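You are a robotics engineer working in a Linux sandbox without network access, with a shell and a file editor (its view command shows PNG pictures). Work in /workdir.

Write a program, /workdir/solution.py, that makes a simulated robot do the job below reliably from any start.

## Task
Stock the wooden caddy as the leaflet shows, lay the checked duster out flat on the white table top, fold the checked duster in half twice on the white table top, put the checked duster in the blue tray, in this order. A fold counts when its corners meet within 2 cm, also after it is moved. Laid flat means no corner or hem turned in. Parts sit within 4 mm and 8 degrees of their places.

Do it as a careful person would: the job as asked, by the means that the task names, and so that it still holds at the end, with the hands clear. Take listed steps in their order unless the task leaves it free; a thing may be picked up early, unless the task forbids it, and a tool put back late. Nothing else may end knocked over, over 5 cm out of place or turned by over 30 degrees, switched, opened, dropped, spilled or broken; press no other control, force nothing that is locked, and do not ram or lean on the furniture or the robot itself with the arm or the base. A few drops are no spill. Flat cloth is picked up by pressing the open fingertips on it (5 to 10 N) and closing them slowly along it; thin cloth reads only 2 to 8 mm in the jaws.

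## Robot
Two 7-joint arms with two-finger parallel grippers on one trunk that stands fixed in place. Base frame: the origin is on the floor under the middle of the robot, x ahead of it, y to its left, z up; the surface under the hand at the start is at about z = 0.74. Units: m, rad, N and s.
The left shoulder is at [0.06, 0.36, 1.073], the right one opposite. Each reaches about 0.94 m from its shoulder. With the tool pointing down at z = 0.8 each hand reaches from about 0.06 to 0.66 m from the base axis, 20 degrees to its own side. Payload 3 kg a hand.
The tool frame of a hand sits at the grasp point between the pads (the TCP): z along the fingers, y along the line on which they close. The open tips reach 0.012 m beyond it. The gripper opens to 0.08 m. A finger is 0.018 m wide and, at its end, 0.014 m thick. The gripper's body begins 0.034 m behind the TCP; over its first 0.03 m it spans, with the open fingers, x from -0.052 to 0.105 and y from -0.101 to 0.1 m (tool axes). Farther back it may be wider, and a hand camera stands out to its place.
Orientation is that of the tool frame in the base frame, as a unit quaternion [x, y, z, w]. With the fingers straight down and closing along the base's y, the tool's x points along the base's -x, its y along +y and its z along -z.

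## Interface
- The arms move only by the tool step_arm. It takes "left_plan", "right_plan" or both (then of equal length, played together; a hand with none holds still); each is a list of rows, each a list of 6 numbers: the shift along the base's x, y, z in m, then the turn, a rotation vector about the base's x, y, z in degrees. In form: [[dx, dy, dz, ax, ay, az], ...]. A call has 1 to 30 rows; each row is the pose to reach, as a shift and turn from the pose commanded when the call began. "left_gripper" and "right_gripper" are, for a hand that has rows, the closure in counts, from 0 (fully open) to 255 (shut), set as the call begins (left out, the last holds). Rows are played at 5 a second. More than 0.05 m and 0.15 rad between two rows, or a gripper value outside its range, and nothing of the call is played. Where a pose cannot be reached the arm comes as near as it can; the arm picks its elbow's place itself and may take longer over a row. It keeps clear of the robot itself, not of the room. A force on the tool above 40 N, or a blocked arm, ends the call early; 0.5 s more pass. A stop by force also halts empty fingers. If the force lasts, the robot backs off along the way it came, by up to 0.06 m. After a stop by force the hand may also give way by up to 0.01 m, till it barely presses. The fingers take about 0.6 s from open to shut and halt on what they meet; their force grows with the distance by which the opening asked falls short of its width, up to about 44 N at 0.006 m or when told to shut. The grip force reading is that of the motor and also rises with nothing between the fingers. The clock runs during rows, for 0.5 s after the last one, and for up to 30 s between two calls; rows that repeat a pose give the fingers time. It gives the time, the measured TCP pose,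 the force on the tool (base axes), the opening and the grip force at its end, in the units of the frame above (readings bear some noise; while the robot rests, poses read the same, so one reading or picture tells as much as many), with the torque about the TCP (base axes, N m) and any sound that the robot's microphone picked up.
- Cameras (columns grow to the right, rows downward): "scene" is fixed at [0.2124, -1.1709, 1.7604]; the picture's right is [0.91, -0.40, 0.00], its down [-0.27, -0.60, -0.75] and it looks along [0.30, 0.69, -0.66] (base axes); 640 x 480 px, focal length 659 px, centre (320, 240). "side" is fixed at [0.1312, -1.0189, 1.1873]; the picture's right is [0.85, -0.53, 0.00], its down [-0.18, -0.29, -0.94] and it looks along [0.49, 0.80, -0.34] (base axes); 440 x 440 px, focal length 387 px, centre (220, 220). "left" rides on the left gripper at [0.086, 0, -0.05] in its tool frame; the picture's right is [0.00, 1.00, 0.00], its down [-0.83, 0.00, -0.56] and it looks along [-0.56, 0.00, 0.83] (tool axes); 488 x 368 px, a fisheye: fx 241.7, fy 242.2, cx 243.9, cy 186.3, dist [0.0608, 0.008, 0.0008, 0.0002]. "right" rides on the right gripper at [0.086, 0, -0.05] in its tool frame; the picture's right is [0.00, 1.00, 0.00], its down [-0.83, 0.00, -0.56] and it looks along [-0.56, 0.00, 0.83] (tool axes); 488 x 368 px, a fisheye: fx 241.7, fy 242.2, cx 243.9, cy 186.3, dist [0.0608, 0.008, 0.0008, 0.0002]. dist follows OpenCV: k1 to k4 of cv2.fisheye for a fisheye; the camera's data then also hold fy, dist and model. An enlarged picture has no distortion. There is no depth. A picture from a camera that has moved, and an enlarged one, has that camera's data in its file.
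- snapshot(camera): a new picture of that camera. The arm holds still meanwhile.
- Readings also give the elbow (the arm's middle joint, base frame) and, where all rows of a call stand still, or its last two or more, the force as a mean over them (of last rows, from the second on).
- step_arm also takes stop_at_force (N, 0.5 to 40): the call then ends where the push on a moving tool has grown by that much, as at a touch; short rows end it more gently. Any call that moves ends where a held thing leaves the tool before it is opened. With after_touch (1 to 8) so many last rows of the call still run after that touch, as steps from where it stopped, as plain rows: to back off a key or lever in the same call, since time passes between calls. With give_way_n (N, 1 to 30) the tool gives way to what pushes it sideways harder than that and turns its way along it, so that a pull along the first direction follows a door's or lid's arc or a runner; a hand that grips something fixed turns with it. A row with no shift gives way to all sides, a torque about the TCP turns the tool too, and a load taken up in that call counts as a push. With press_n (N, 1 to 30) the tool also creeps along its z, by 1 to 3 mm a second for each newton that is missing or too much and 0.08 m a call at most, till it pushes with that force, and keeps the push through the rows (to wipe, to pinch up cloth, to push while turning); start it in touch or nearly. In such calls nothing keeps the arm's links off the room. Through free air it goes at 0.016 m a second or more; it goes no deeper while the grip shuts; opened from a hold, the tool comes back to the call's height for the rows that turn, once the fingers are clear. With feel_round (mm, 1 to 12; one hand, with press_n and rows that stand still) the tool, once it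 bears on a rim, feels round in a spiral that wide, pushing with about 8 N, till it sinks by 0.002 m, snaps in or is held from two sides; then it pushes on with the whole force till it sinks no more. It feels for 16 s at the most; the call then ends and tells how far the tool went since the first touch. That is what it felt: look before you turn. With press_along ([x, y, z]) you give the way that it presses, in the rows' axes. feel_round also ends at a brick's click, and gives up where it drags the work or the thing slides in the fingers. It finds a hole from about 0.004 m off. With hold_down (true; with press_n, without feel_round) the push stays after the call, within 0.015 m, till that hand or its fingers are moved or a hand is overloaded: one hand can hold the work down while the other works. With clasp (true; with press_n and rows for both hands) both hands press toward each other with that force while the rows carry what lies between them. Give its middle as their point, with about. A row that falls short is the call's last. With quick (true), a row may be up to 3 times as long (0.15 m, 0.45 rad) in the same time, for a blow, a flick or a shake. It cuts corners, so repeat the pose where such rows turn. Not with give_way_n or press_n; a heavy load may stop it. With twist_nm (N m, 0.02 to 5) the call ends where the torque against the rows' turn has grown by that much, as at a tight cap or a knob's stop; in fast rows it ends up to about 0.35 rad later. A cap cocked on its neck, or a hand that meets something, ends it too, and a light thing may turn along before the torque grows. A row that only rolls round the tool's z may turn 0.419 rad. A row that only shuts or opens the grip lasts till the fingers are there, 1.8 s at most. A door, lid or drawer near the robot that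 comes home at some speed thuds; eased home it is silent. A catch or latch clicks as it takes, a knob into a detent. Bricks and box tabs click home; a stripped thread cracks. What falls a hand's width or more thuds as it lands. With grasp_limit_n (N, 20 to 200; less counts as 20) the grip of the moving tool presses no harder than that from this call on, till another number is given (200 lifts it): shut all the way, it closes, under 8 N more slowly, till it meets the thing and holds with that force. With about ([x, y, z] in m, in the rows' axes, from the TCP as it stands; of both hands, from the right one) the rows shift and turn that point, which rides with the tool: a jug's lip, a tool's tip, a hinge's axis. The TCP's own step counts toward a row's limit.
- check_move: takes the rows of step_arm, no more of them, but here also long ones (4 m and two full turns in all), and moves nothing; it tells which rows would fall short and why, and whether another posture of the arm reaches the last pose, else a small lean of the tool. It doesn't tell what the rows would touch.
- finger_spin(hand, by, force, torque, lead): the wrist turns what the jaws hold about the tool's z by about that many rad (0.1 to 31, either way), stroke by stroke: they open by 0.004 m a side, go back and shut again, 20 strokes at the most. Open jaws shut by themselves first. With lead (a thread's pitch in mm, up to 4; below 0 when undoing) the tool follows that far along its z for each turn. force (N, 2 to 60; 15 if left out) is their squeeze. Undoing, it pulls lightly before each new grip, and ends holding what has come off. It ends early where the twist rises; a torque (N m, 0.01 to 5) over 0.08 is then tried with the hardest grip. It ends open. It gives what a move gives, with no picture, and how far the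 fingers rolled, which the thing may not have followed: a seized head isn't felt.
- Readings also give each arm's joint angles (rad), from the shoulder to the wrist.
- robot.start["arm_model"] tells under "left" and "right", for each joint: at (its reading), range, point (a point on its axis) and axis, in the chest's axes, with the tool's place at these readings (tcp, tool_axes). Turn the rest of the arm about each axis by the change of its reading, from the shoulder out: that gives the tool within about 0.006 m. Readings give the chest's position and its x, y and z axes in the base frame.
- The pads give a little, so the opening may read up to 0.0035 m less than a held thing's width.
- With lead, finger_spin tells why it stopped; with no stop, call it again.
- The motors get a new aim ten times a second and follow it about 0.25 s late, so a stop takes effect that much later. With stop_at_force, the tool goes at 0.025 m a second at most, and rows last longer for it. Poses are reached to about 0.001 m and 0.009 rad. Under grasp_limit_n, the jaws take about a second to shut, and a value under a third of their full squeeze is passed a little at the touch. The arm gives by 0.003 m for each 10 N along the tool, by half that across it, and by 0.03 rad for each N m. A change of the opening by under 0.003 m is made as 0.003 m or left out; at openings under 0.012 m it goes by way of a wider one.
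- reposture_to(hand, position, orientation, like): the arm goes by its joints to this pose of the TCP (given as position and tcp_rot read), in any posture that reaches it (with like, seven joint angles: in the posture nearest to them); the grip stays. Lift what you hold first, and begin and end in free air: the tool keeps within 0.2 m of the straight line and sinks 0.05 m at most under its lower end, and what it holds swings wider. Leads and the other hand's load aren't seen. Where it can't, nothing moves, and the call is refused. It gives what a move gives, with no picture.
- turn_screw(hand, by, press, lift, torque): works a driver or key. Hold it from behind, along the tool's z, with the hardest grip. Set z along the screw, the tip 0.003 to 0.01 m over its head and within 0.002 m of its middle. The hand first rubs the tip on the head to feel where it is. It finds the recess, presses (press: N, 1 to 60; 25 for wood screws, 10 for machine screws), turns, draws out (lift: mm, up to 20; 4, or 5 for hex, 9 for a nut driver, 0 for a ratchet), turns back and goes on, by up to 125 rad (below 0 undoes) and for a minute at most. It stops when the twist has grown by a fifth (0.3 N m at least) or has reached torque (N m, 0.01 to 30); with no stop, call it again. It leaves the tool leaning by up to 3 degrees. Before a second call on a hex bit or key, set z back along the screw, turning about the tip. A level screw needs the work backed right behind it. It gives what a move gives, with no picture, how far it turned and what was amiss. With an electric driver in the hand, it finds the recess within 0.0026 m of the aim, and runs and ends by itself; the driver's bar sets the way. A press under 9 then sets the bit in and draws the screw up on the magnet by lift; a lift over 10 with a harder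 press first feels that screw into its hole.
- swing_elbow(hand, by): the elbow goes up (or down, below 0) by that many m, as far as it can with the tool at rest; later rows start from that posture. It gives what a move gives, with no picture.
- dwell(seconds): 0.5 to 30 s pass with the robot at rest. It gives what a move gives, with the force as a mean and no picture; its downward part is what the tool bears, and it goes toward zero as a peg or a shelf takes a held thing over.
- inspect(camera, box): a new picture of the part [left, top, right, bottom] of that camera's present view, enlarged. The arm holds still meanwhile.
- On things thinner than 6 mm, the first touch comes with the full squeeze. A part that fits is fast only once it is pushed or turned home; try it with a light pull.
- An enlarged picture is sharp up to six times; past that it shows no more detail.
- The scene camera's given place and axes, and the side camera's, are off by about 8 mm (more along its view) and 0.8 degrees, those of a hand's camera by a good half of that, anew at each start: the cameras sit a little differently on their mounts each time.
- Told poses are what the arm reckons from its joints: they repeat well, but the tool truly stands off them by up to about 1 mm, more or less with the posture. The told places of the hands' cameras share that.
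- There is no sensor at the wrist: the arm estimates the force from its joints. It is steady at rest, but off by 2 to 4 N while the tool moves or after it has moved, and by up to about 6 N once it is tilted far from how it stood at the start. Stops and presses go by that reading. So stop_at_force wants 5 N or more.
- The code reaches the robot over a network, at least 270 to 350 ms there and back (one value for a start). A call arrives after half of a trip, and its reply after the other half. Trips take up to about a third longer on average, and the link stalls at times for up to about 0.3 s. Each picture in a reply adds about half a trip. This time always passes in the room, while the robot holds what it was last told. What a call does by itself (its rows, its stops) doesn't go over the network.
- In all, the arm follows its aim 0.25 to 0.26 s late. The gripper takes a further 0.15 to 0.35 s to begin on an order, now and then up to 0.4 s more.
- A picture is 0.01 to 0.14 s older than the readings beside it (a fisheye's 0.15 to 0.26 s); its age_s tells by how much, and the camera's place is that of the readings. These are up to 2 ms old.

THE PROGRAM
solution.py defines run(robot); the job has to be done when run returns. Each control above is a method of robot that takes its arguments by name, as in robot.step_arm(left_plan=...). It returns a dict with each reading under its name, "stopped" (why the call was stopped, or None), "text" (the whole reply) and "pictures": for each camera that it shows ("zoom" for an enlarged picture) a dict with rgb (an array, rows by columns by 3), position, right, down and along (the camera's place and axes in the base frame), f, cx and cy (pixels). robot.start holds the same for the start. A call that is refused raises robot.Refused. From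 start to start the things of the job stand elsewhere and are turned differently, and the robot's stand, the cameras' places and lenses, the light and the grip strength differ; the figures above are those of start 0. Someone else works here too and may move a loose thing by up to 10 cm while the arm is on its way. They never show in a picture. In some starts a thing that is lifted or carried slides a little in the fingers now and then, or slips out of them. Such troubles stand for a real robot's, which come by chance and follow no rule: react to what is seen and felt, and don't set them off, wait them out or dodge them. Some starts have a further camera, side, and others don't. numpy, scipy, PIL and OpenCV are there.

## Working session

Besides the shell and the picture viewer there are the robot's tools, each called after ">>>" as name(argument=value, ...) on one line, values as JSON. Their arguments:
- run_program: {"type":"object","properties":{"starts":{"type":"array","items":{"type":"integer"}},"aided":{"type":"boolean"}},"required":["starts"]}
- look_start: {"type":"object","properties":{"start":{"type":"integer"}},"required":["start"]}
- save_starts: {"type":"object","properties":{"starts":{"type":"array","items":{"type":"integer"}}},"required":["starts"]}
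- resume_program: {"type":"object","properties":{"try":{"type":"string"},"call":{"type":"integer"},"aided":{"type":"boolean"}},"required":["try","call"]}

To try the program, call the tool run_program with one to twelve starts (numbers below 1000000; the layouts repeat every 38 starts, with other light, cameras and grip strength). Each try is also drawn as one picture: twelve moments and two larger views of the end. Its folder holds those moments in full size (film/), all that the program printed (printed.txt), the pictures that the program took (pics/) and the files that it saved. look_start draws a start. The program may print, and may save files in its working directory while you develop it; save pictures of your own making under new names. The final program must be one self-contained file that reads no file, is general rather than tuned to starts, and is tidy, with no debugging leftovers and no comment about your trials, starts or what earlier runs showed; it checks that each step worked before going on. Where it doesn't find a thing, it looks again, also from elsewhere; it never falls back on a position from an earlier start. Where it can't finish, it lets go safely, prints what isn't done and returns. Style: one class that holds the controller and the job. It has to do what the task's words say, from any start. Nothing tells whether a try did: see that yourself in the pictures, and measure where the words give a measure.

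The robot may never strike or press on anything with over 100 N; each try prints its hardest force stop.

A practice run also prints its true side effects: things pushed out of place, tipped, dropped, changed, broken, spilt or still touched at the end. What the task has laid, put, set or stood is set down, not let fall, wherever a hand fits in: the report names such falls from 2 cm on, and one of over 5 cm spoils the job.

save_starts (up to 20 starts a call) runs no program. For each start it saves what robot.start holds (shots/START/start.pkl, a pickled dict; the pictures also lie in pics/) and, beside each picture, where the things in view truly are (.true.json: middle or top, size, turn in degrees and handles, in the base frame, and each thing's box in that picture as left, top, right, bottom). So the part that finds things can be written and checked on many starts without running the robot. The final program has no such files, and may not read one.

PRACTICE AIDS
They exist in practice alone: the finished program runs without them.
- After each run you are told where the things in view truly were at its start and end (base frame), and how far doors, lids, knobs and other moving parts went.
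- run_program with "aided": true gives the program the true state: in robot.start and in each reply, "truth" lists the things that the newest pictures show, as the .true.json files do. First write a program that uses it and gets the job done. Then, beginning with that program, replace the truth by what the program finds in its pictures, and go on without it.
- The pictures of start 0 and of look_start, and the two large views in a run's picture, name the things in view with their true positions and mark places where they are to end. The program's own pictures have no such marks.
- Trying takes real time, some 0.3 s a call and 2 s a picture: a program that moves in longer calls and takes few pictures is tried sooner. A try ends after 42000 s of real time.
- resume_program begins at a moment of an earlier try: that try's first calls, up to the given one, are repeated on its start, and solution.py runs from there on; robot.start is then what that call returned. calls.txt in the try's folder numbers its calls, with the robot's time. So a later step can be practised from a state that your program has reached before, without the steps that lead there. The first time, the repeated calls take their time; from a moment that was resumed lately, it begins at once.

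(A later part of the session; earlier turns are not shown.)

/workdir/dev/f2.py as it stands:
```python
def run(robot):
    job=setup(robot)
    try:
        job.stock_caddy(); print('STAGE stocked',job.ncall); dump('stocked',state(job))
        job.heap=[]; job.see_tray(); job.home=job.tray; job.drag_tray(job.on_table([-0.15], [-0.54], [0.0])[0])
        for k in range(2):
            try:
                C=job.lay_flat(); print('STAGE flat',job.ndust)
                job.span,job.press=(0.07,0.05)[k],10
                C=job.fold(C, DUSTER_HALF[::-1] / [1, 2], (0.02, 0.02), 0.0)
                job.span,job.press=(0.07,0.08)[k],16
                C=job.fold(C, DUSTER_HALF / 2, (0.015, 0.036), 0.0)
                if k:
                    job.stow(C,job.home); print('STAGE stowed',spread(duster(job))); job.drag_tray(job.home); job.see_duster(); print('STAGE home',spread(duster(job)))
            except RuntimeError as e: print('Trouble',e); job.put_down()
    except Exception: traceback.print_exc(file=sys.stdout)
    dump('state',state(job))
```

View /workdir/view/a.png

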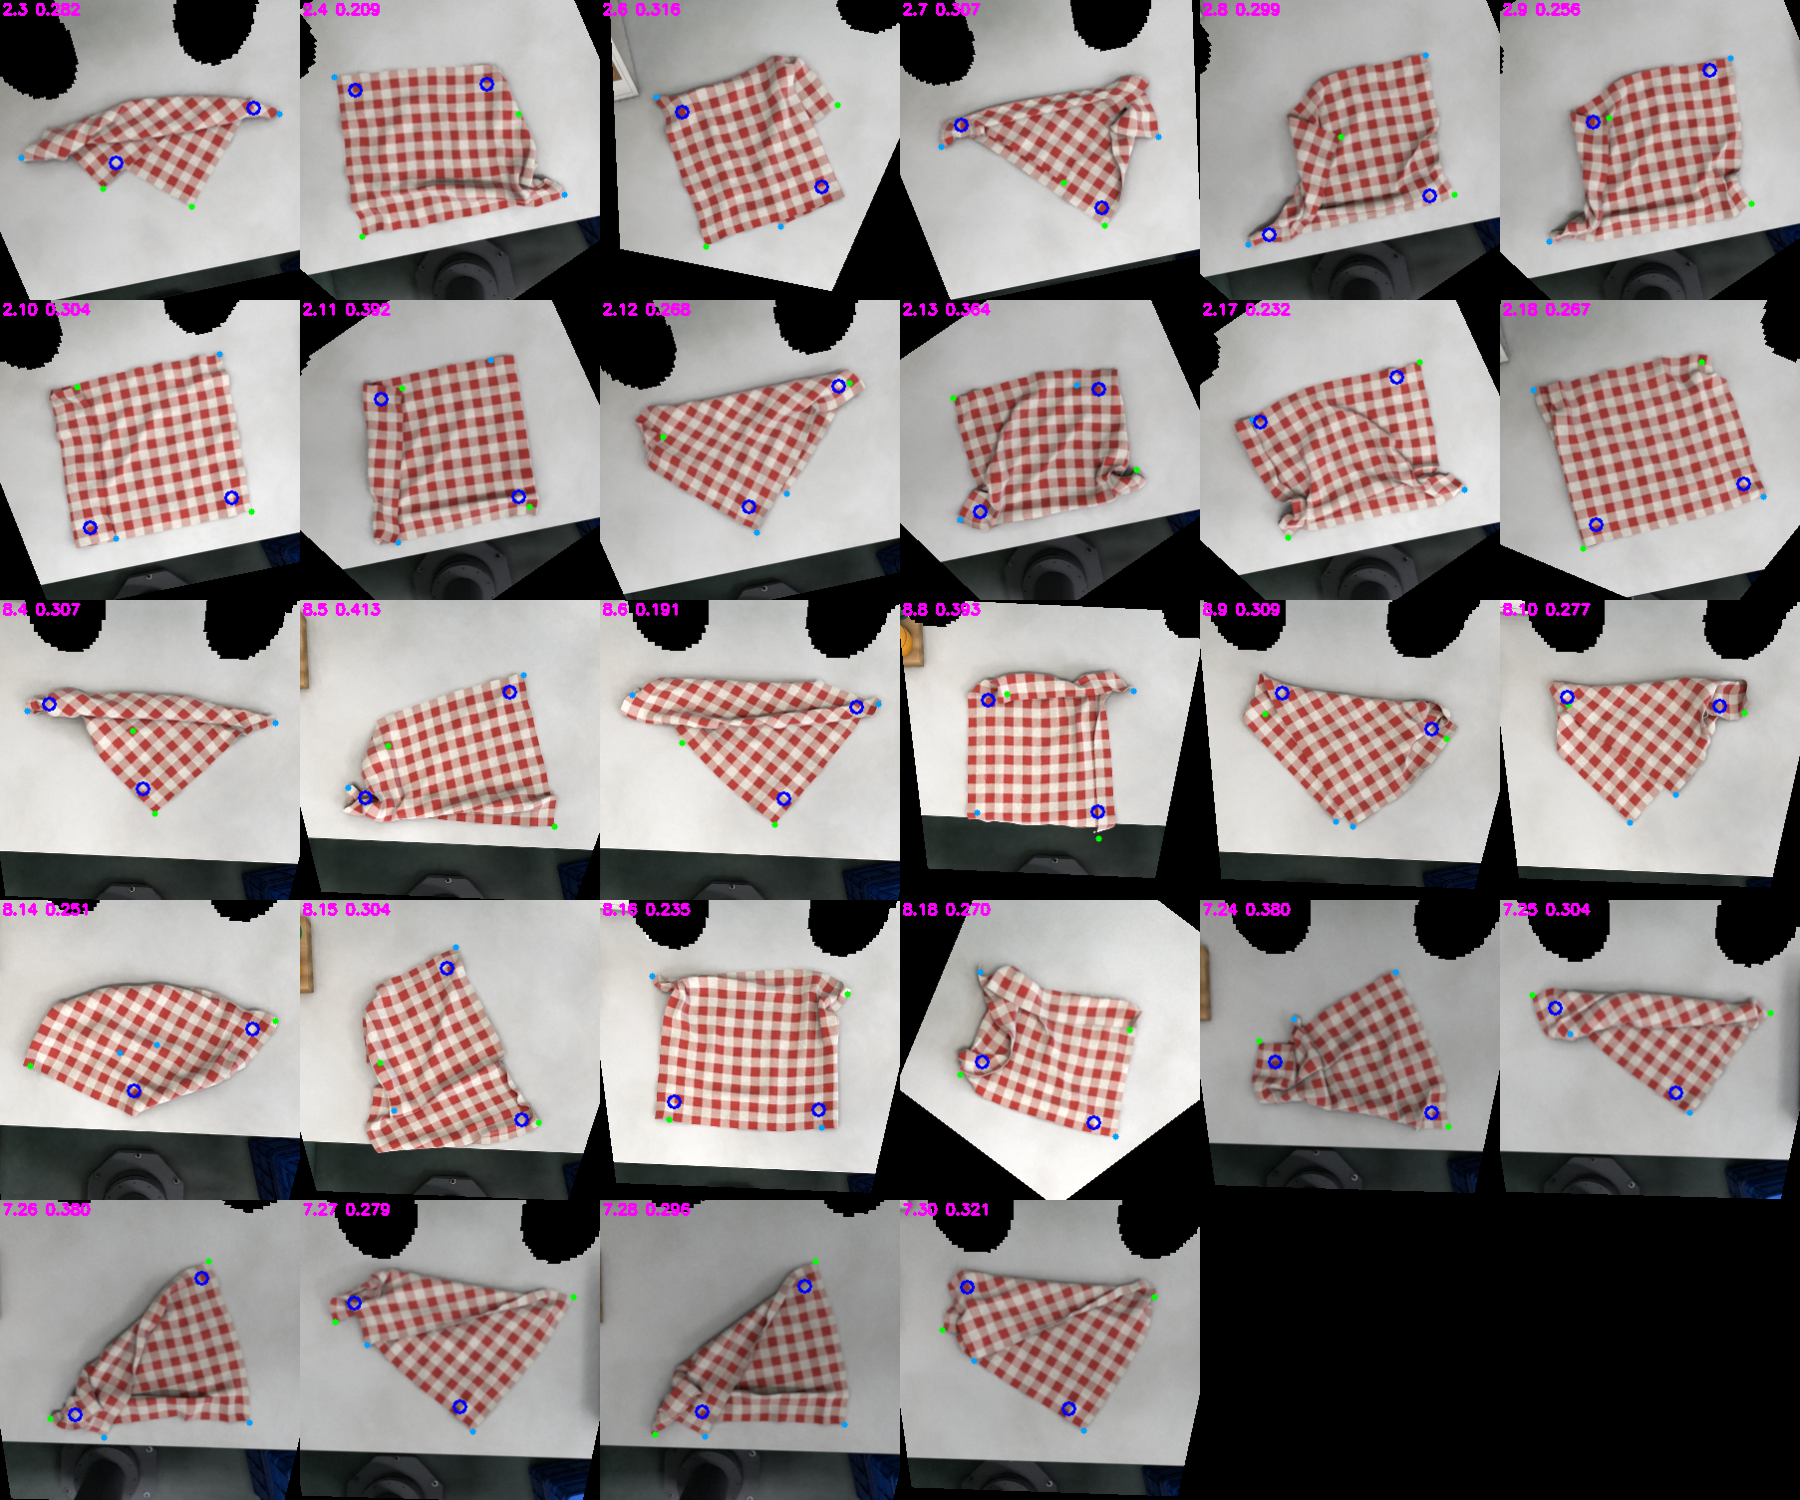

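```bash
cd /workdir && wc -l src/*.py dev/hook.py dev/f2.py && cat src/a_head.py src/b_geometry.py
```

```text
    73 src/a_head.py
   482 src/b_geometry.py
   320 src/c_control.py
   247 src/d_see.py
   260 src/e_parts.py
   266 src/f_stock.py
    54 src/g_look.py
   176 src/h_cloth.py
   152 src/i_flat.py
   120 src/j_fold.py
    38 src/k_run.py
   186 dev/hook.py
    17 dev/f2.py
  2391 total
"""Stock the caddy, lay the duster flat, fold it twice and put it in the tray.

Lengths are in metres and angles in radians, in the base frame unless said
otherwise. A pose is a 4 x 4 matrix; a place on the table is (x, y, yaw).
"""
import itertools
from collections import namedtuple
from contextlib import suppress

import cv2
import numpy as np
from scipy import ndimage
from scipy.optimize import least_squares
from scipy.spatial.transform import Rotation

HANDS = ("left", "right")
OTHER = {"left": "right", "right": "left"}
SIDE = {"left": 1.0, "right": -1.0}
FULL_OPEN = 0.08
CAMERA_SEAT = np.array([0.086, 0.0, -0.05])
STAND_HALF = np.array([0.165, 0.51])
COLUMN_RADIUS = 0.1

TABLE_Z = 0.74
TABLE_HALF = np.array([0.352, 0.685])
WALL_GAP = 0.0
TRAY_HALF = np.array([0.145, 0.1175])
TRAY_HEIGHT = 0.035
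TRAY_FLOOR = 0.004
LEAFLET_HALF_WIDTH = 0.21
LEAFLET_HEIGHT = 0.265
LEAFLET_SETBACK = 0.096
LEAFLET_DEPTH = 0.193

HUES = {"red": 2, "amber": 32, "yellow": 49, "green": 141, "blue": 221}
BOARD_HALF = np.array([0.066, 0.126])
BOARD_Z = TABLE_Z + 0.018
PEG_RADIUS, PEG_Z, DISC_RADIUS = 0.005, TABLE_Z + 0.07, 0.026
HOLE_RADIUS, HOLE_Z, DOT_RADIUS, DOT_X = 0.0173, TABLE_Z + 0.006, 0.0063, -0.056
POST_RADIUS, POST_Z, POST_XY = 0.014, TABLE_Z + 0.08, (-0.031, -0.088)
CARRY_Z = POST_Z + 0.02
JAW_PLAY = 0.011
SPINS = np.radians(np.arange(0, 360, 10))

DUSTER_HALF = np.array([0.207, 0.157])
CHECK = 0.0375
HEAP_Z = TABLE_Z + 0.07
PINCH_Z = TABLE_Z + 0.014
THINNEST = 0.0012
TIP_SPAN, FOLD_SPAN, STACK_SPAN = 0.046, 0.07, 0.076
OVERHANG = 0.065
LONGEST_HANG = 0.5
DRAG = 0.06
EDGE_GAP = 0.025
HOVER = 0.08
GIVE = 0.00055

# A round part: its radius, the radius of its bore, its height, its outer rims as (radius, height),
# how high over its foot it is gripped, and the height at which it enters its seat.
Shape = namedtuple("Shape", "name radius bore height rims grip mouth")
SPOOL = Shape("spool", 0.022, 0.0058, 0.044, ((0.022, 0.0), (0.022, 0.044)), 0.033, PEG_Z)
POT = Shape("pot", 0.018, 0.0, 0.048, ((0.016, 0.002), (0.018, 0.039), (0.018, 0.048)), 0.041, BOARD_Z)
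ROLL = Shape("tape roll", 0.027, 0.017, 0.019, ((0.027, 0.0), (0.027, 0.019)), 0.02, POST_Z)

# A part: where its foot is and which way its axis points. The leaflet's steps give that in the caddy's frame.
Part = namedtuple("Part", "colour shape spot axis", defaults=[(0.0, 0.0, 1.0)])
STOCK = (Part("green", SPOOL, (0.036, -0.093, BOARD_Z)), Part("yellow", SPOOL, (0.036, -0.031, BOARD_Z)),
         Part("red", SPOOL, (0.036, 0.031, BOARD_Z)), Part("white", SPOOL, (0.036, 0.093, BOARD_Z)),
         Part("yellow", POT, (-0.028, -0.019, HOLE_Z)), Part("red", POT, (-0.028, 0.037, HOLE_Z)),
         Part("blue", POT, (-0.028, 0.093, HOLE_Z)),
         *(Part("amber", ROLL, (*POST_XY, BOARD_Z + below * ROLL.height)) for below in range(3)))


def unit(vector):
    """The vector (or each vector of an array) scaled to length one."""
    vector = np.asarray(vector, float)
    return vector / np.maximum(np.linalg.norm(vector, axis=-1, keepdims=True), 1e-12)


def length(vector):
    """The length of a vector, or of each vector of an array."""
    return np.linalg.norm(vector, axis=-1)


def heading(angle):
    """The level unit vector of a yaw angle."""
    return np.stack([np.cos(angle), np.sin(angle)], -1)


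def bearing(vector):
    """The yaw angle of a level vector."""
    vector = np.asarray(vector)
    return np.arctan2(vector[..., 1], vector[..., 0])


def leftward(vector):
    """A level vector turned by a quarter turn to the left."""
    return np.stack([-vector[..., 1], vector[..., 0]], -1)


def wrap(angle):
    """The angle brought into -pi to pi."""
    return (angle + np.pi) % (2 * np.pi) - np.pi


def at_height(xy, z):
    """Level points with a height added."""
    xy = np.asarray(xy, float)[..., :2]
    return np.concatenate([xy, np.broadcast_to(z, xy.shape[:-1])[..., None]], -1)


def to_base(place, points):
    """Points given in the frame of a place (or of many places), in the base frame."""
    place, points = np.asarray(place, float), np.asarray(points, float)
    ahead = heading(place[..., 2])
    xy = place[..., :2] + points[..., :1] * ahead + points[..., 1:2] * leftward(ahead)
    return xy if points.shape[-1] == 2 else at_height(xy, points[..., 2])


def to_local(place, points):
    """Level points of the base frame, in the frame of a place."""
    place = np.asarray(place, float)
    offset, ahead = np.asarray(points)[..., :2] - place[..., :2], heading(place[..., 2])
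    return np.stack([(offset * ahead).sum(-1), (offset * leftward(ahead)).sum(-1)], -1)


def within(place, half, points):
    """Which points lie over the rectangle of these half sides at a place."""
    return (np.abs(to_local(place, points)) < half).all(-1)


def rigid(rotation, position):
    """The pose with this rotation matrix and position."""
    result = np.eye(4)
    result[:3, :3], result[:3, 3] = rotation, position
    return result


def upright(position, yaw=0.0):
    """The pose at a position that is only turned about the vertical."""
    return rigid(Rotation.from_rotvec([0.0, 0.0, yaw]).as_matrix(), position)


def transform(frame, points):
    """Points carried along by a pose."""
    return np.asarray(points) @ frame[:3, :3].T + frame[:3, 3]


def tool_pose(position, yaw=0.0, lean=(0.0, 0.0)):
    """A hand with its fingers down, its camera facing yaw and its jaws closing across that.

    lean is a level vector: the fingers point that way, tilted by its length.
    """
    tilt = Rotation.from_rotvec([lean[1], -lean[0], 0.0]) * Rotation.from_rotvec([0.0, 0.0, yaw])
    return rigid(tilt.as_matrix() @ np.diag([-1.0, 1.0, -1.0]), position)


def camera_pose(eye, yaw, lean):
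    """The tool pose, turned as in tool_pose, that has the hand's camera at eye."""
    pose = tool_pose(eye, yaw, lean)
    return rigid(pose[:3, :3], transform(pose, -CAMERA_SEAT))


def shifted(pose, up=0.0, level=(0.0, 0.0)):
    """The pose moved upward and along a level vector."""
    return rigid(pose[:3, :3], pose[:3, 3] + [level[0], level[1], up])


def turn_between(first, second):
    """The rotation vectors that take the first poses' axes to the second's."""
    change = second[..., :3, :3] @ np.swapaxes(first[..., :3, :3], -1, -2)
    return Rotation.from_matrix(change.reshape(-1, 3, 3)).as_rotvec().reshape(change.shape[:-1])


def subdivide(paths, step, swing):
    """Paths (per hand: alternatives x waypoints) cut into short moves that keep in step."""
    pieces = {hand: [path[:, :1]] for hand, path in paths.items()}
    for k in range(1, next(iter(paths.values())).shape[1]):
        legs = {hand: (path[:, k, :3, 3] - path[:, k - 1, :3, 3], turn_between(path[:, k - 1], path[:, k]))
                for hand, path in paths.items()}
        count = 1 + int(max(max(length(shift).max() / step, length(turn).max() / swing)
                            for shift, turn in legs.values()))
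        for hand, (shift, turn) in legs.items():
            for share in np.arange(1, count + 1) / count:
                poses = paths[hand][:, k - 1].copy()
                poses[:, :3, :3] = Rotation.from_rotvec(share * turn).as_matrix() @ poses[:, :3, :3]
                poses[:, :3, 3] += share * shift
                pieces[hand].append(poses[:, None])
    return {hand: np.concatenate(poses, 1) for hand, poses in pieces.items()}


def block(place, half, top, radius=0.0):
    """An obstacle: a box with rounded upright edges that stands on the floor."""
    return np.array([*place, *half, radius, top], float)


def side_gap(obstacle, points):
    """The level distance of points from an obstacle, below zero inside it."""
    beyond = np.abs(to_local(obstacle[:3], points)) - obstacle[3:5]
    return length(np.maximum(beyond, 0)) + np.minimum(beyond.max(-1), 0) - obstacle[5]


def gap(obstacles, points):
    """The distance of points from the nearest obstacle, below zero inside one."""
    least = np.full(points.shape[:-1], 1.0)
    for obstacle in obstacles:
        near = points[..., 2] < obstacle[6] + 0.12
        aside, above = side_gap(obstacle, points[near]), points[near][:, 2] - obstacle[6]
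        distance = np.hypot(np.maximum(aside, 0), np.maximum(above, 0)) + np.minimum(np.maximum(aside, above), 0)
        least[near] = np.minimum(least[near], distance)
    return least


def rectangle(half):
    """The corners of a rectangle about the origin, anticlockwise."""
    return np.array([[1, 1], [-1, 1], [-1, -1], [1, -1]]) * np.asarray(half, float)


def along_sides(corners, count=24):
    """Points spread over the sides of a polygon: the first of each side, then the second, and so on."""
    return np.concatenate(np.linspace(corners, np.roll(corners, -1, 0), count))


def grid(*axes):
    """All combinations of the values on the axes, one a row."""
    return np.stack(np.meshgrid(*axes, indexing="ij"), -1).reshape(-1, len(axes))


def project(view, points):
    """The pixels at which a view shows points."""
    local = (np.asarray(points) - view["frame"][:3, 3]) @ view["frame"][:3, :3]
    if view["dist"] is None:
        scale = 1 / np.maximum(local[..., 2], 1e-4)
    else:
        radius = np.maximum(np.hypot(local[..., 0], local[..., 1]), 1e-9)
        angle = np.arctan2(radius, local[..., 2])
        scale = angle * np.polyval([*view["dist"][::-1], 1.0], angle ** 2) / radius
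    return view["centre"] + view["focal"] * local[..., :2] * scale[..., None]


def sight_lines(view, pixels):
    """The directions in which a view's pixels look."""
    flat = (np.asarray(pixels, float) - view["centre"]) / view["focal"]
    if view["dist"] is None:
        local = unit(at_height(flat, 1.0))
    else:
        angles = np.linspace(0, 1.6, 800)
        angle = np.interp(length(flat), angles * np.polyval([*view["dist"][::-1], 1.0], angles ** 2), angles)
        local = at_height(unit(flat) * np.sin(angle)[..., None], np.cos(angle))
    return local @ view["frame"][:3, :3].T


def ground(view):
    """Where the sight line of each pixel of a view meets the plane of the table."""
    rows, columns = view["image"].shape[:2]
    lines = sight_lines(view, np.stack(np.meshgrid(np.arange(columns), np.arange(rows)), -1))
    eye = view["frame"][:3, 3]
    return eye + lines * (TABLE_Z - eye[2]) / np.minimum(lines[..., 2:], -0.01)


def sample(view, points, image=None):
    """What a view (or an image made of it) shows at points; NaN where they are hidden."""
    image = view["image"] if image is None else image
    pixels = project(view, points).astype(np.float32)
    count = pixels.size // 2
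    rows = np.resize(pixels, (count // 1024 + 1, 1024, 2))
    values = cv2.remap(image, rows, None, cv2.INTER_LINEAR, borderValue=(np.nan,) * 4)
    return values.reshape(-1, *image.shape[2:])[:count].reshape(*pixels.shape[:-1], *image.shape[2:])


def level_grid(centre, reach, step, z):
    """A square raster of points about a centre; columns run along x and rows along y."""
    ticks = np.arange(-round(reach / step), round(reach / step) + 1) * step
    return at_height(np.stack(np.meshgrid(ticks, ticks), -1) + np.asarray(centre)[:2], z)


def lightness(image):
    """High on the table and on most things on it, low on the green walls and the dark floor."""
    red, green, blue = np.moveaxis(np.log(image + 8), -1, 0)
    return np.maximum(red, blue) - 5 * np.clip(np.minimum(green - red, 3 * (green - blue)), 0, 0.2)


def blueness(image):
    """High on what is blue."""
    return 2 * np.clip(np.log((image[..., 2] + 8) / (image[..., :2].max(-1) + 8)), 0, 0.5)


def tint(image, colour):
    """From 0 to 1: how clearly each pixel has a colour. White stands for any light grey."""
    hue, saturation, value = np.moveaxis(cv2.cvtColor(np.nan_to_num(image), cv2.COLOR_RGB2HSV), -1, 0)
    if colour == "white":
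        share = np.clip((0.25 - saturation) / 0.1, 0, 1) * np.clip((value - 70) / 40, 0, 1)
    else:
        least = 0.25 if colour == "amber" else 0.35
        off = np.abs((hue - HUES[colour] + 180) % 360 - 180)
        share = np.clip((saturation - least) / 0.15, 0, 1) * np.clip((11 - off) / 4, 0, 1) * (value > 25)
    return np.where(np.isfinite(image[..., 0]), share, np.nan).astype(np.float32)


def redness(image):
    """High on what is red or pink, as three in four of the duster's checks are; about zero on the table."""
    red, green, blue = np.moveaxis(np.log(image + 8), -1, 0)
    return red - green - np.abs(green - blue)


def reddish(image):
    """From 0 to 1: how clearly each pixel is red or pink, as three in four of the duster's checks are."""
    red, green, blue = np.moveaxis(np.log(image + 8), -1, 0)
    return np.clip((red - green - 1.5 * np.abs(green - blue) - 0.05) / 0.08, 0, 1)


def disc(radius):
    """A round brush of a radius in pixels."""
    return cv2.getStructuringElement(cv2.MORPH_ELLIPSE, (2 * radius + 1,) * 2)


def largest_patch(mask, reach):
    """The rows and columns of the border of a mask's largest patch, gaps of a reach (in pixels) closed."""
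    borders, _ = cv2.findContours(cv2.morphologyEx(mask, cv2.MORPH_CLOSE, disc(reach)), cv2.RETR_EXTERNAL,
                                  cv2.CHAIN_APPROX_NONE)
    return tuple(max(borders, key=cv2.contourArea, default=np.zeros((0, 1, 2), int))[::-1, 0, ::-1].T)


def evenly(loop, step):
    """Points a step apart along a closed line, slightly smoothed."""
    loop = ndimage.gaussian_filter1d(loop, 1.5, axis=0, mode="wrap")
    loop = np.vstack([loop, loop[:1]])
    run = np.r_[0.0, np.cumsum(length(np.diff(loop, axis=0)))]
    return np.transpose([np.interp(np.arange(0, run[-1], step), run, axis) for axis in loop.T])


def hull_line(outline):
    """The outline with its bays bridged."""
    hull = outline[cv2.convexHull(np.float32(outline), returnPoints=False)[:, 0]]
    return np.vstack([np.linspace(start, end, 1 + int(length(end - start) / 0.002), endpoint=False)
                      for start, end in zip(hull, np.roll(hull, -1, 0))])


def line_through(points):
    """The middle of points and the way, from the first toward the last, of the line that fits them best."""
    way = np.linalg.svd(points - points.mean(0), full_matrices=False)[2][0]
    return points.mean(0), way * np.sign(way @ (points[-1] - points[0]))


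def crossing(first, second):
    """Where two level lines, each a point and a way, meet."""
    return first[0] + first[1] * np.linalg.lstsq(np.c_[first[1], -second[1]], second[0] - first[0], rcond=None)[0][0]


def tips_of(outline):
    """The tips of an outline, as rows of x, y, the yaw that each points to and its angle.

    A tip with square sides is taken to be where they meet, for a cream check there is not in the outline.
    """
    ahead, behind = (unit(np.roll(outline, -reach, 0) - outline) for reach in (25, -25))
    angles, tips = (bearing(behind) - bearing(ahead)) % (2 * np.pi), []
    for k in np.flatnonzero((angles == ndimage.minimum_filter1d(angles, 51, mode="wrap")) & (angles < 2.35)):
        sides = [line_through(outline[(k + way * np.arange(9, 42)) % len(outline)]) for way in (1, -1)]
        corner, cosine = crossing(*sides), sides[0][1] @ sides[1][1]
        if abs(cosine) < 0.4 and length(corner - outline[k]) < 0.02:
            tips.append([*corner, bearing(-sides[0][1] - sides[1][1]), np.arccos(cosine)])
        else:
            tips.append([*outline[k], bearing(-ahead[k] - behind[k]), angles[k]])
    return np.reshape(tips, (-1, 4))


def tip_pinch(tip, other, by_hem):
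    """Where a tip of cloth is pinched to pull it away from another spot: x, y, the yaw of the pull, the hand's turn.

    by_hem has a square corner pinched along its hem, if that runs to the spot; else a tip is pinched across itself.
    """
    off = wrap(bearing(tip[:2] - other[:2]) - tip[2])
    if by_hem and abs(tip[3] - np.pi / 2) < 0.3 and 0.45 < abs(off) < 1.3:
        pull = tip[2] + np.sign(off) * tip[3] / 2
        return np.array([*to_base([*tip[:2], pull], [-0.046, 0.018 * np.sign(off)]), pull, np.pi / 2])
    return np.array([*to_base(tip[:3], [-0.046, 0.0]), tip[2], 0.0])


def sheet_fit(outline, half):
    """The place at which a rectangle of these half sides covers an outline and runs along most of it."""
    def rate(places, step):
        beyond = (np.abs(to_local(places[:, None], outline[::4])) - half).max(-1) / (step + 0.004)
        return np.exp(-beyond ** 2) - (beyond > 1)

    offsets = np.linspace(-0.05, 0.05, 11)
    places = grid(offsets, offsets, np.arange(0, np.pi, 0.05)) + [*(outline.min(0) + outline.max(0)) / 2, 0]
    return best_place(rate, places, 0.01, 0.001, length(half))[0]


def corners_of(outline, half):
    """The corners, anticlockwise, at which the four sides of a sheet meet; its first side spans half[0] twice."""
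    outline = hull_line(outline)
    local = to_local(sheet_fit(outline, half), outline)
    local = (local - local.min(0)) / np.ptp(local, axis=0) - 0.5
    sides = [line_through(outline[(local @ way > 0) & (np.abs(local @ leftward(way)) < 0.8 * (local @ way))])
             for way in heading(np.arange(4) * np.pi / 2)]
    return np.array([crossing(sides[k], sides[k - 3]) for k in range(4)])


def shortfall(outline, corners):
    """From points along the sides of a polygon, its very corners apart, the ways to an outline."""
    ways = outline - along_sides(corners, 30)[4:-4, None]
    return ways[np.arange(len(ways)), length(ways).argmin(1)]


def lies_flat(outline, bow):
    """Whether an outline has the duster's whole size, all four corners and hems that are straight within bow."""
    corners = corners_of(outline, DUSTER_HALF)
    excess = length(corners - np.roll(corners, -1, 0)) - np.tile(2 * DUSTER_HALF, 2)
    print("  lies", np.round(np.r_[excess, length(shortfall(outline, corners)).max(), length(shortfall(hull_line(outline), corners)).max()] * 1000))
    return (np.abs(excess).max() < 0.016 and length(shortfall(outline, corners)).max() < bow + 0.008
            and length(shortfall(hull_line(outline), corners)).max() < bow)


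def middle_thread(view, corners):
    """The ends of the thread that halves a sheet's first side: it has as many checks to either side of it."""
    sheet = np.linspace(np.linspace(*corners[:2], 201), np.linspace(*corners[:1:-1], 201), 100)
    stripes = np.nan_to_num(sample(view, at_height(sheet, TABLE_Z + 0.004), redness(view["image"])))
    stripes -= stripes.mean(1, keepdims=True)
    beats = np.exp(-2j * np.pi * np.outer(np.arange(5, 20, 0.05), np.linspace(0, 1, 201)))
    waves = stripes * beats[np.abs(stripes @ beats.T).sum(0).argmax()]
    waves = ndimage.gaussian_filter1d(waves, 5 / length(corners[0] - corners[1]), axis=1, mode="constant")
    hems = np.exp(1j * np.angle(waves[10:-10, [0, -1]].sum(0))).sum()
    return np.array([sheet[row, 100] - CHECK * np.angle(waves[rows, 100].sum() / hems) / (2 * np.pi) * unit(corners[1] - corners[0])
                     for row, rows in ((0, slice(3, 15)), (-1, slice(-15, -3)))])


def tracks_of(grip, rows):
    """Each hand's rows of x, y, yaw and z, as a grip (each hand's place in it) goes along rows."""
    return {hand: np.c_[to_base(rows[:, :3], place[:2]), rows[:, 2] + place[2], rows[:, 3]]
            for hand, place in grip.items()}


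def ring_mean(image, inner, outer):
    """At each pixel, the mean of an image between two radii (in pixels)."""
    distance = length(level_grid((0, 0), outer + 1, 1, 0))
    ring = np.clip(np.minimum(outer - distance, distance - inner) + 0.5, 0, 1)
    return cv2.filter2D(image, -1, ring / ring.sum())


def circle(centre, radius, count=40):
    """Points on a level circle."""
    return np.asarray(centre) + at_height(radius * heading(np.linspace(0, 2 * np.pi, count, endpoint=False)), 0.0)


def rim(centre, radius, count=40):
    """Short strokes (pairs of points) along a level circle."""
    points = circle(centre, radius, count)
    return np.stack([points, points + 0.01 * at_height(leftward(points - centre), 0.0)], 1)


def pose_of(part):
    """The pose of a part (or of many), with z along its axis and y level."""
    axis = unit(part.axis)
    across = at_height(leftward(heading(bearing(axis))), 0.0)
    pose = np.tile(np.eye(4), (*axis.shape[:-1], 1, 1))
    pose[..., :3, :] = np.stack([np.cross(across, axis), across, axis, part.spot], -1)
    return pose


def middle_of(part):
    """The middle of a part."""
    return part.spot + unit(part.axis) * part.shape.height / 2


def flipped(part):
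    """A part turned end over end."""
    return part._replace(spot=2 * middle_of(part) - part.spot, axis=-unit(part.axis))


def stands(part):
    """Whether a part stands upright on the table."""
    return part.axis[2] > 0.99 and part.spot[2] < TABLE_Z + 0.002


def hull_of(part, margin=0.003):
    """Points that span a part (or each of many)."""
    points = np.vstack([circle([0, 0, up + np.sign(up - 0.01) * margin], radius + margin, 24)
                        for radius, up in part.shape.rims])
    pose = pose_of(part)
    return points @ np.swapaxes(pose[..., :3, :3], -1, -2) + pose[..., None, :3, 3]


def block_of(part):
    """A part as an obstacle."""
    rise, level, (_, radius, _, height, *_) = abs(part.axis[2]), length(part.axis[:2]), part.shape
    return block([*middle_of(part)[:2], bearing(part.axis)], (level * height / 2, (1 - rise) * radius),
                 middle_of(part)[2] + rise * height / 2 + level * radius, rise * radius)


def hull_of_block(obstacle, margin=0.003):
    """Points that span what stands of an obstacle above the table."""
    rounded = circle([0, 0, 0], obstacle[5] + margin, 12)[:, :2]
    outline = to_base(obstacle[:3], np.concatenate(along_sides(rectangle(obstacle[3:5]), 6)[:, None] + rounded))
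    return np.vstack([at_height(outline, TABLE_Z), at_height(outline, obstacle[6] + margin)])


def covered(view, hulls):
    """The pixels of a view that convex bodies, each given by points, take up."""
    mask = np.zeros(view["image"].shape[:2], np.uint8)
    for points in hulls:
        pixels = np.clip(np.round(project(view, points)), -5000, 5000).astype(np.int32)
        cv2.fillConvexPoly(mask, cv2.convexHull(pixels), 1)
    return mask > 0


def best_place(rate, places, step, finest, size):
    """Search from places, about step apart, for the one that rate(places, step) likes best.

    rate gives a row of marks for each place. Gives the place and its marks.
    """
    while True:
        marks = rate(places, step)
        order = np.argsort(-marks.sum(1))
        if step < finest:
            return places[order[0]], marks[order[0]]
        step /= 1.6
        nearby = grid(*[np.linspace(-step, step, 4)] * 3) / [1, 1, size]
        places = (places[order[:16], None] + nearby).reshape(-1, 3)


def fit_edges(view, strokes, pose, freedom, reaches=(6, 4, 2.5, 2)):
    """Move a body till its edges, given as strokes in its own frame, lie on those of a view.

    freedom tells how far it may shift along and turn about its own axes; reaches are in pixels.
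    Gives its pose and the share of the strokes in sight that lie on an edge.
    """
    image, free = view["image"] - 0.55 * view["image"].mean(-1, keepdims=True), np.flatnonzero(freedom)

    def posed(amounts):
        change = np.zeros(6)
        change[free] = amounts * np.asarray(freedom)[free]
        return pose @ rigid(Rotation.from_rotvec(change[3:]).as_matrix(), change[:3])

    def misses(amounts, points, edges, normals):
        return np.r_[((project(view, transform(posed(amounts), points)) - edges) * normals).sum(1), 0.3 * amounts]

    amounts = np.zeros(len(free))
    for reach in reaches:
        pixels, ticks = project(view, transform(posed(amounts), strokes)), np.arange(-reach, reach + 0.1, 0.25)
        normals = unit(leftward(pixels[:, 1] - pixels[:, 0]))
        ahead, behind = (cv2.remap(image, np.float32(pixels[:, :1] + (ticks + way)[:, None] * normals[:, None]),
                                   None, cv2.INTER_LINEAR, borderValue=(np.nan,) * 4) for way in (1.0, -1.0))
        steps = length(ahead - behind)
        seen, steps = np.isfinite(steps).all(1), np.nan_to_num(steps)
        peaks = ticks[steps.argmax(1)]
        weights = np.maximum(steps - 0.7 * steps.max(1, keepdims=True), 0) * (np.abs(ticks - peaks[:, None]) < 1.6)
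        edges = pixels[:, 0] + (weights @ ticks / (weights.sum(1) + 1e-9))[:, None] * normals
        clear = seen & (steps.max(1) > 3.5) & (np.abs(peaks) < reach)
        best = least_squares(misses, amounts, args=(strokes[clear, 0], edges[clear], normals[clear]),
                             loss="cauchy", f_scale=reach / 8, max_nfev=20)
        amounts = best.x
    return posed(amounts), (np.abs(best.fun[:clear.sum()]) < 0.7).sum() / max(seen.sum(), 0.3 * len(strokes))
```

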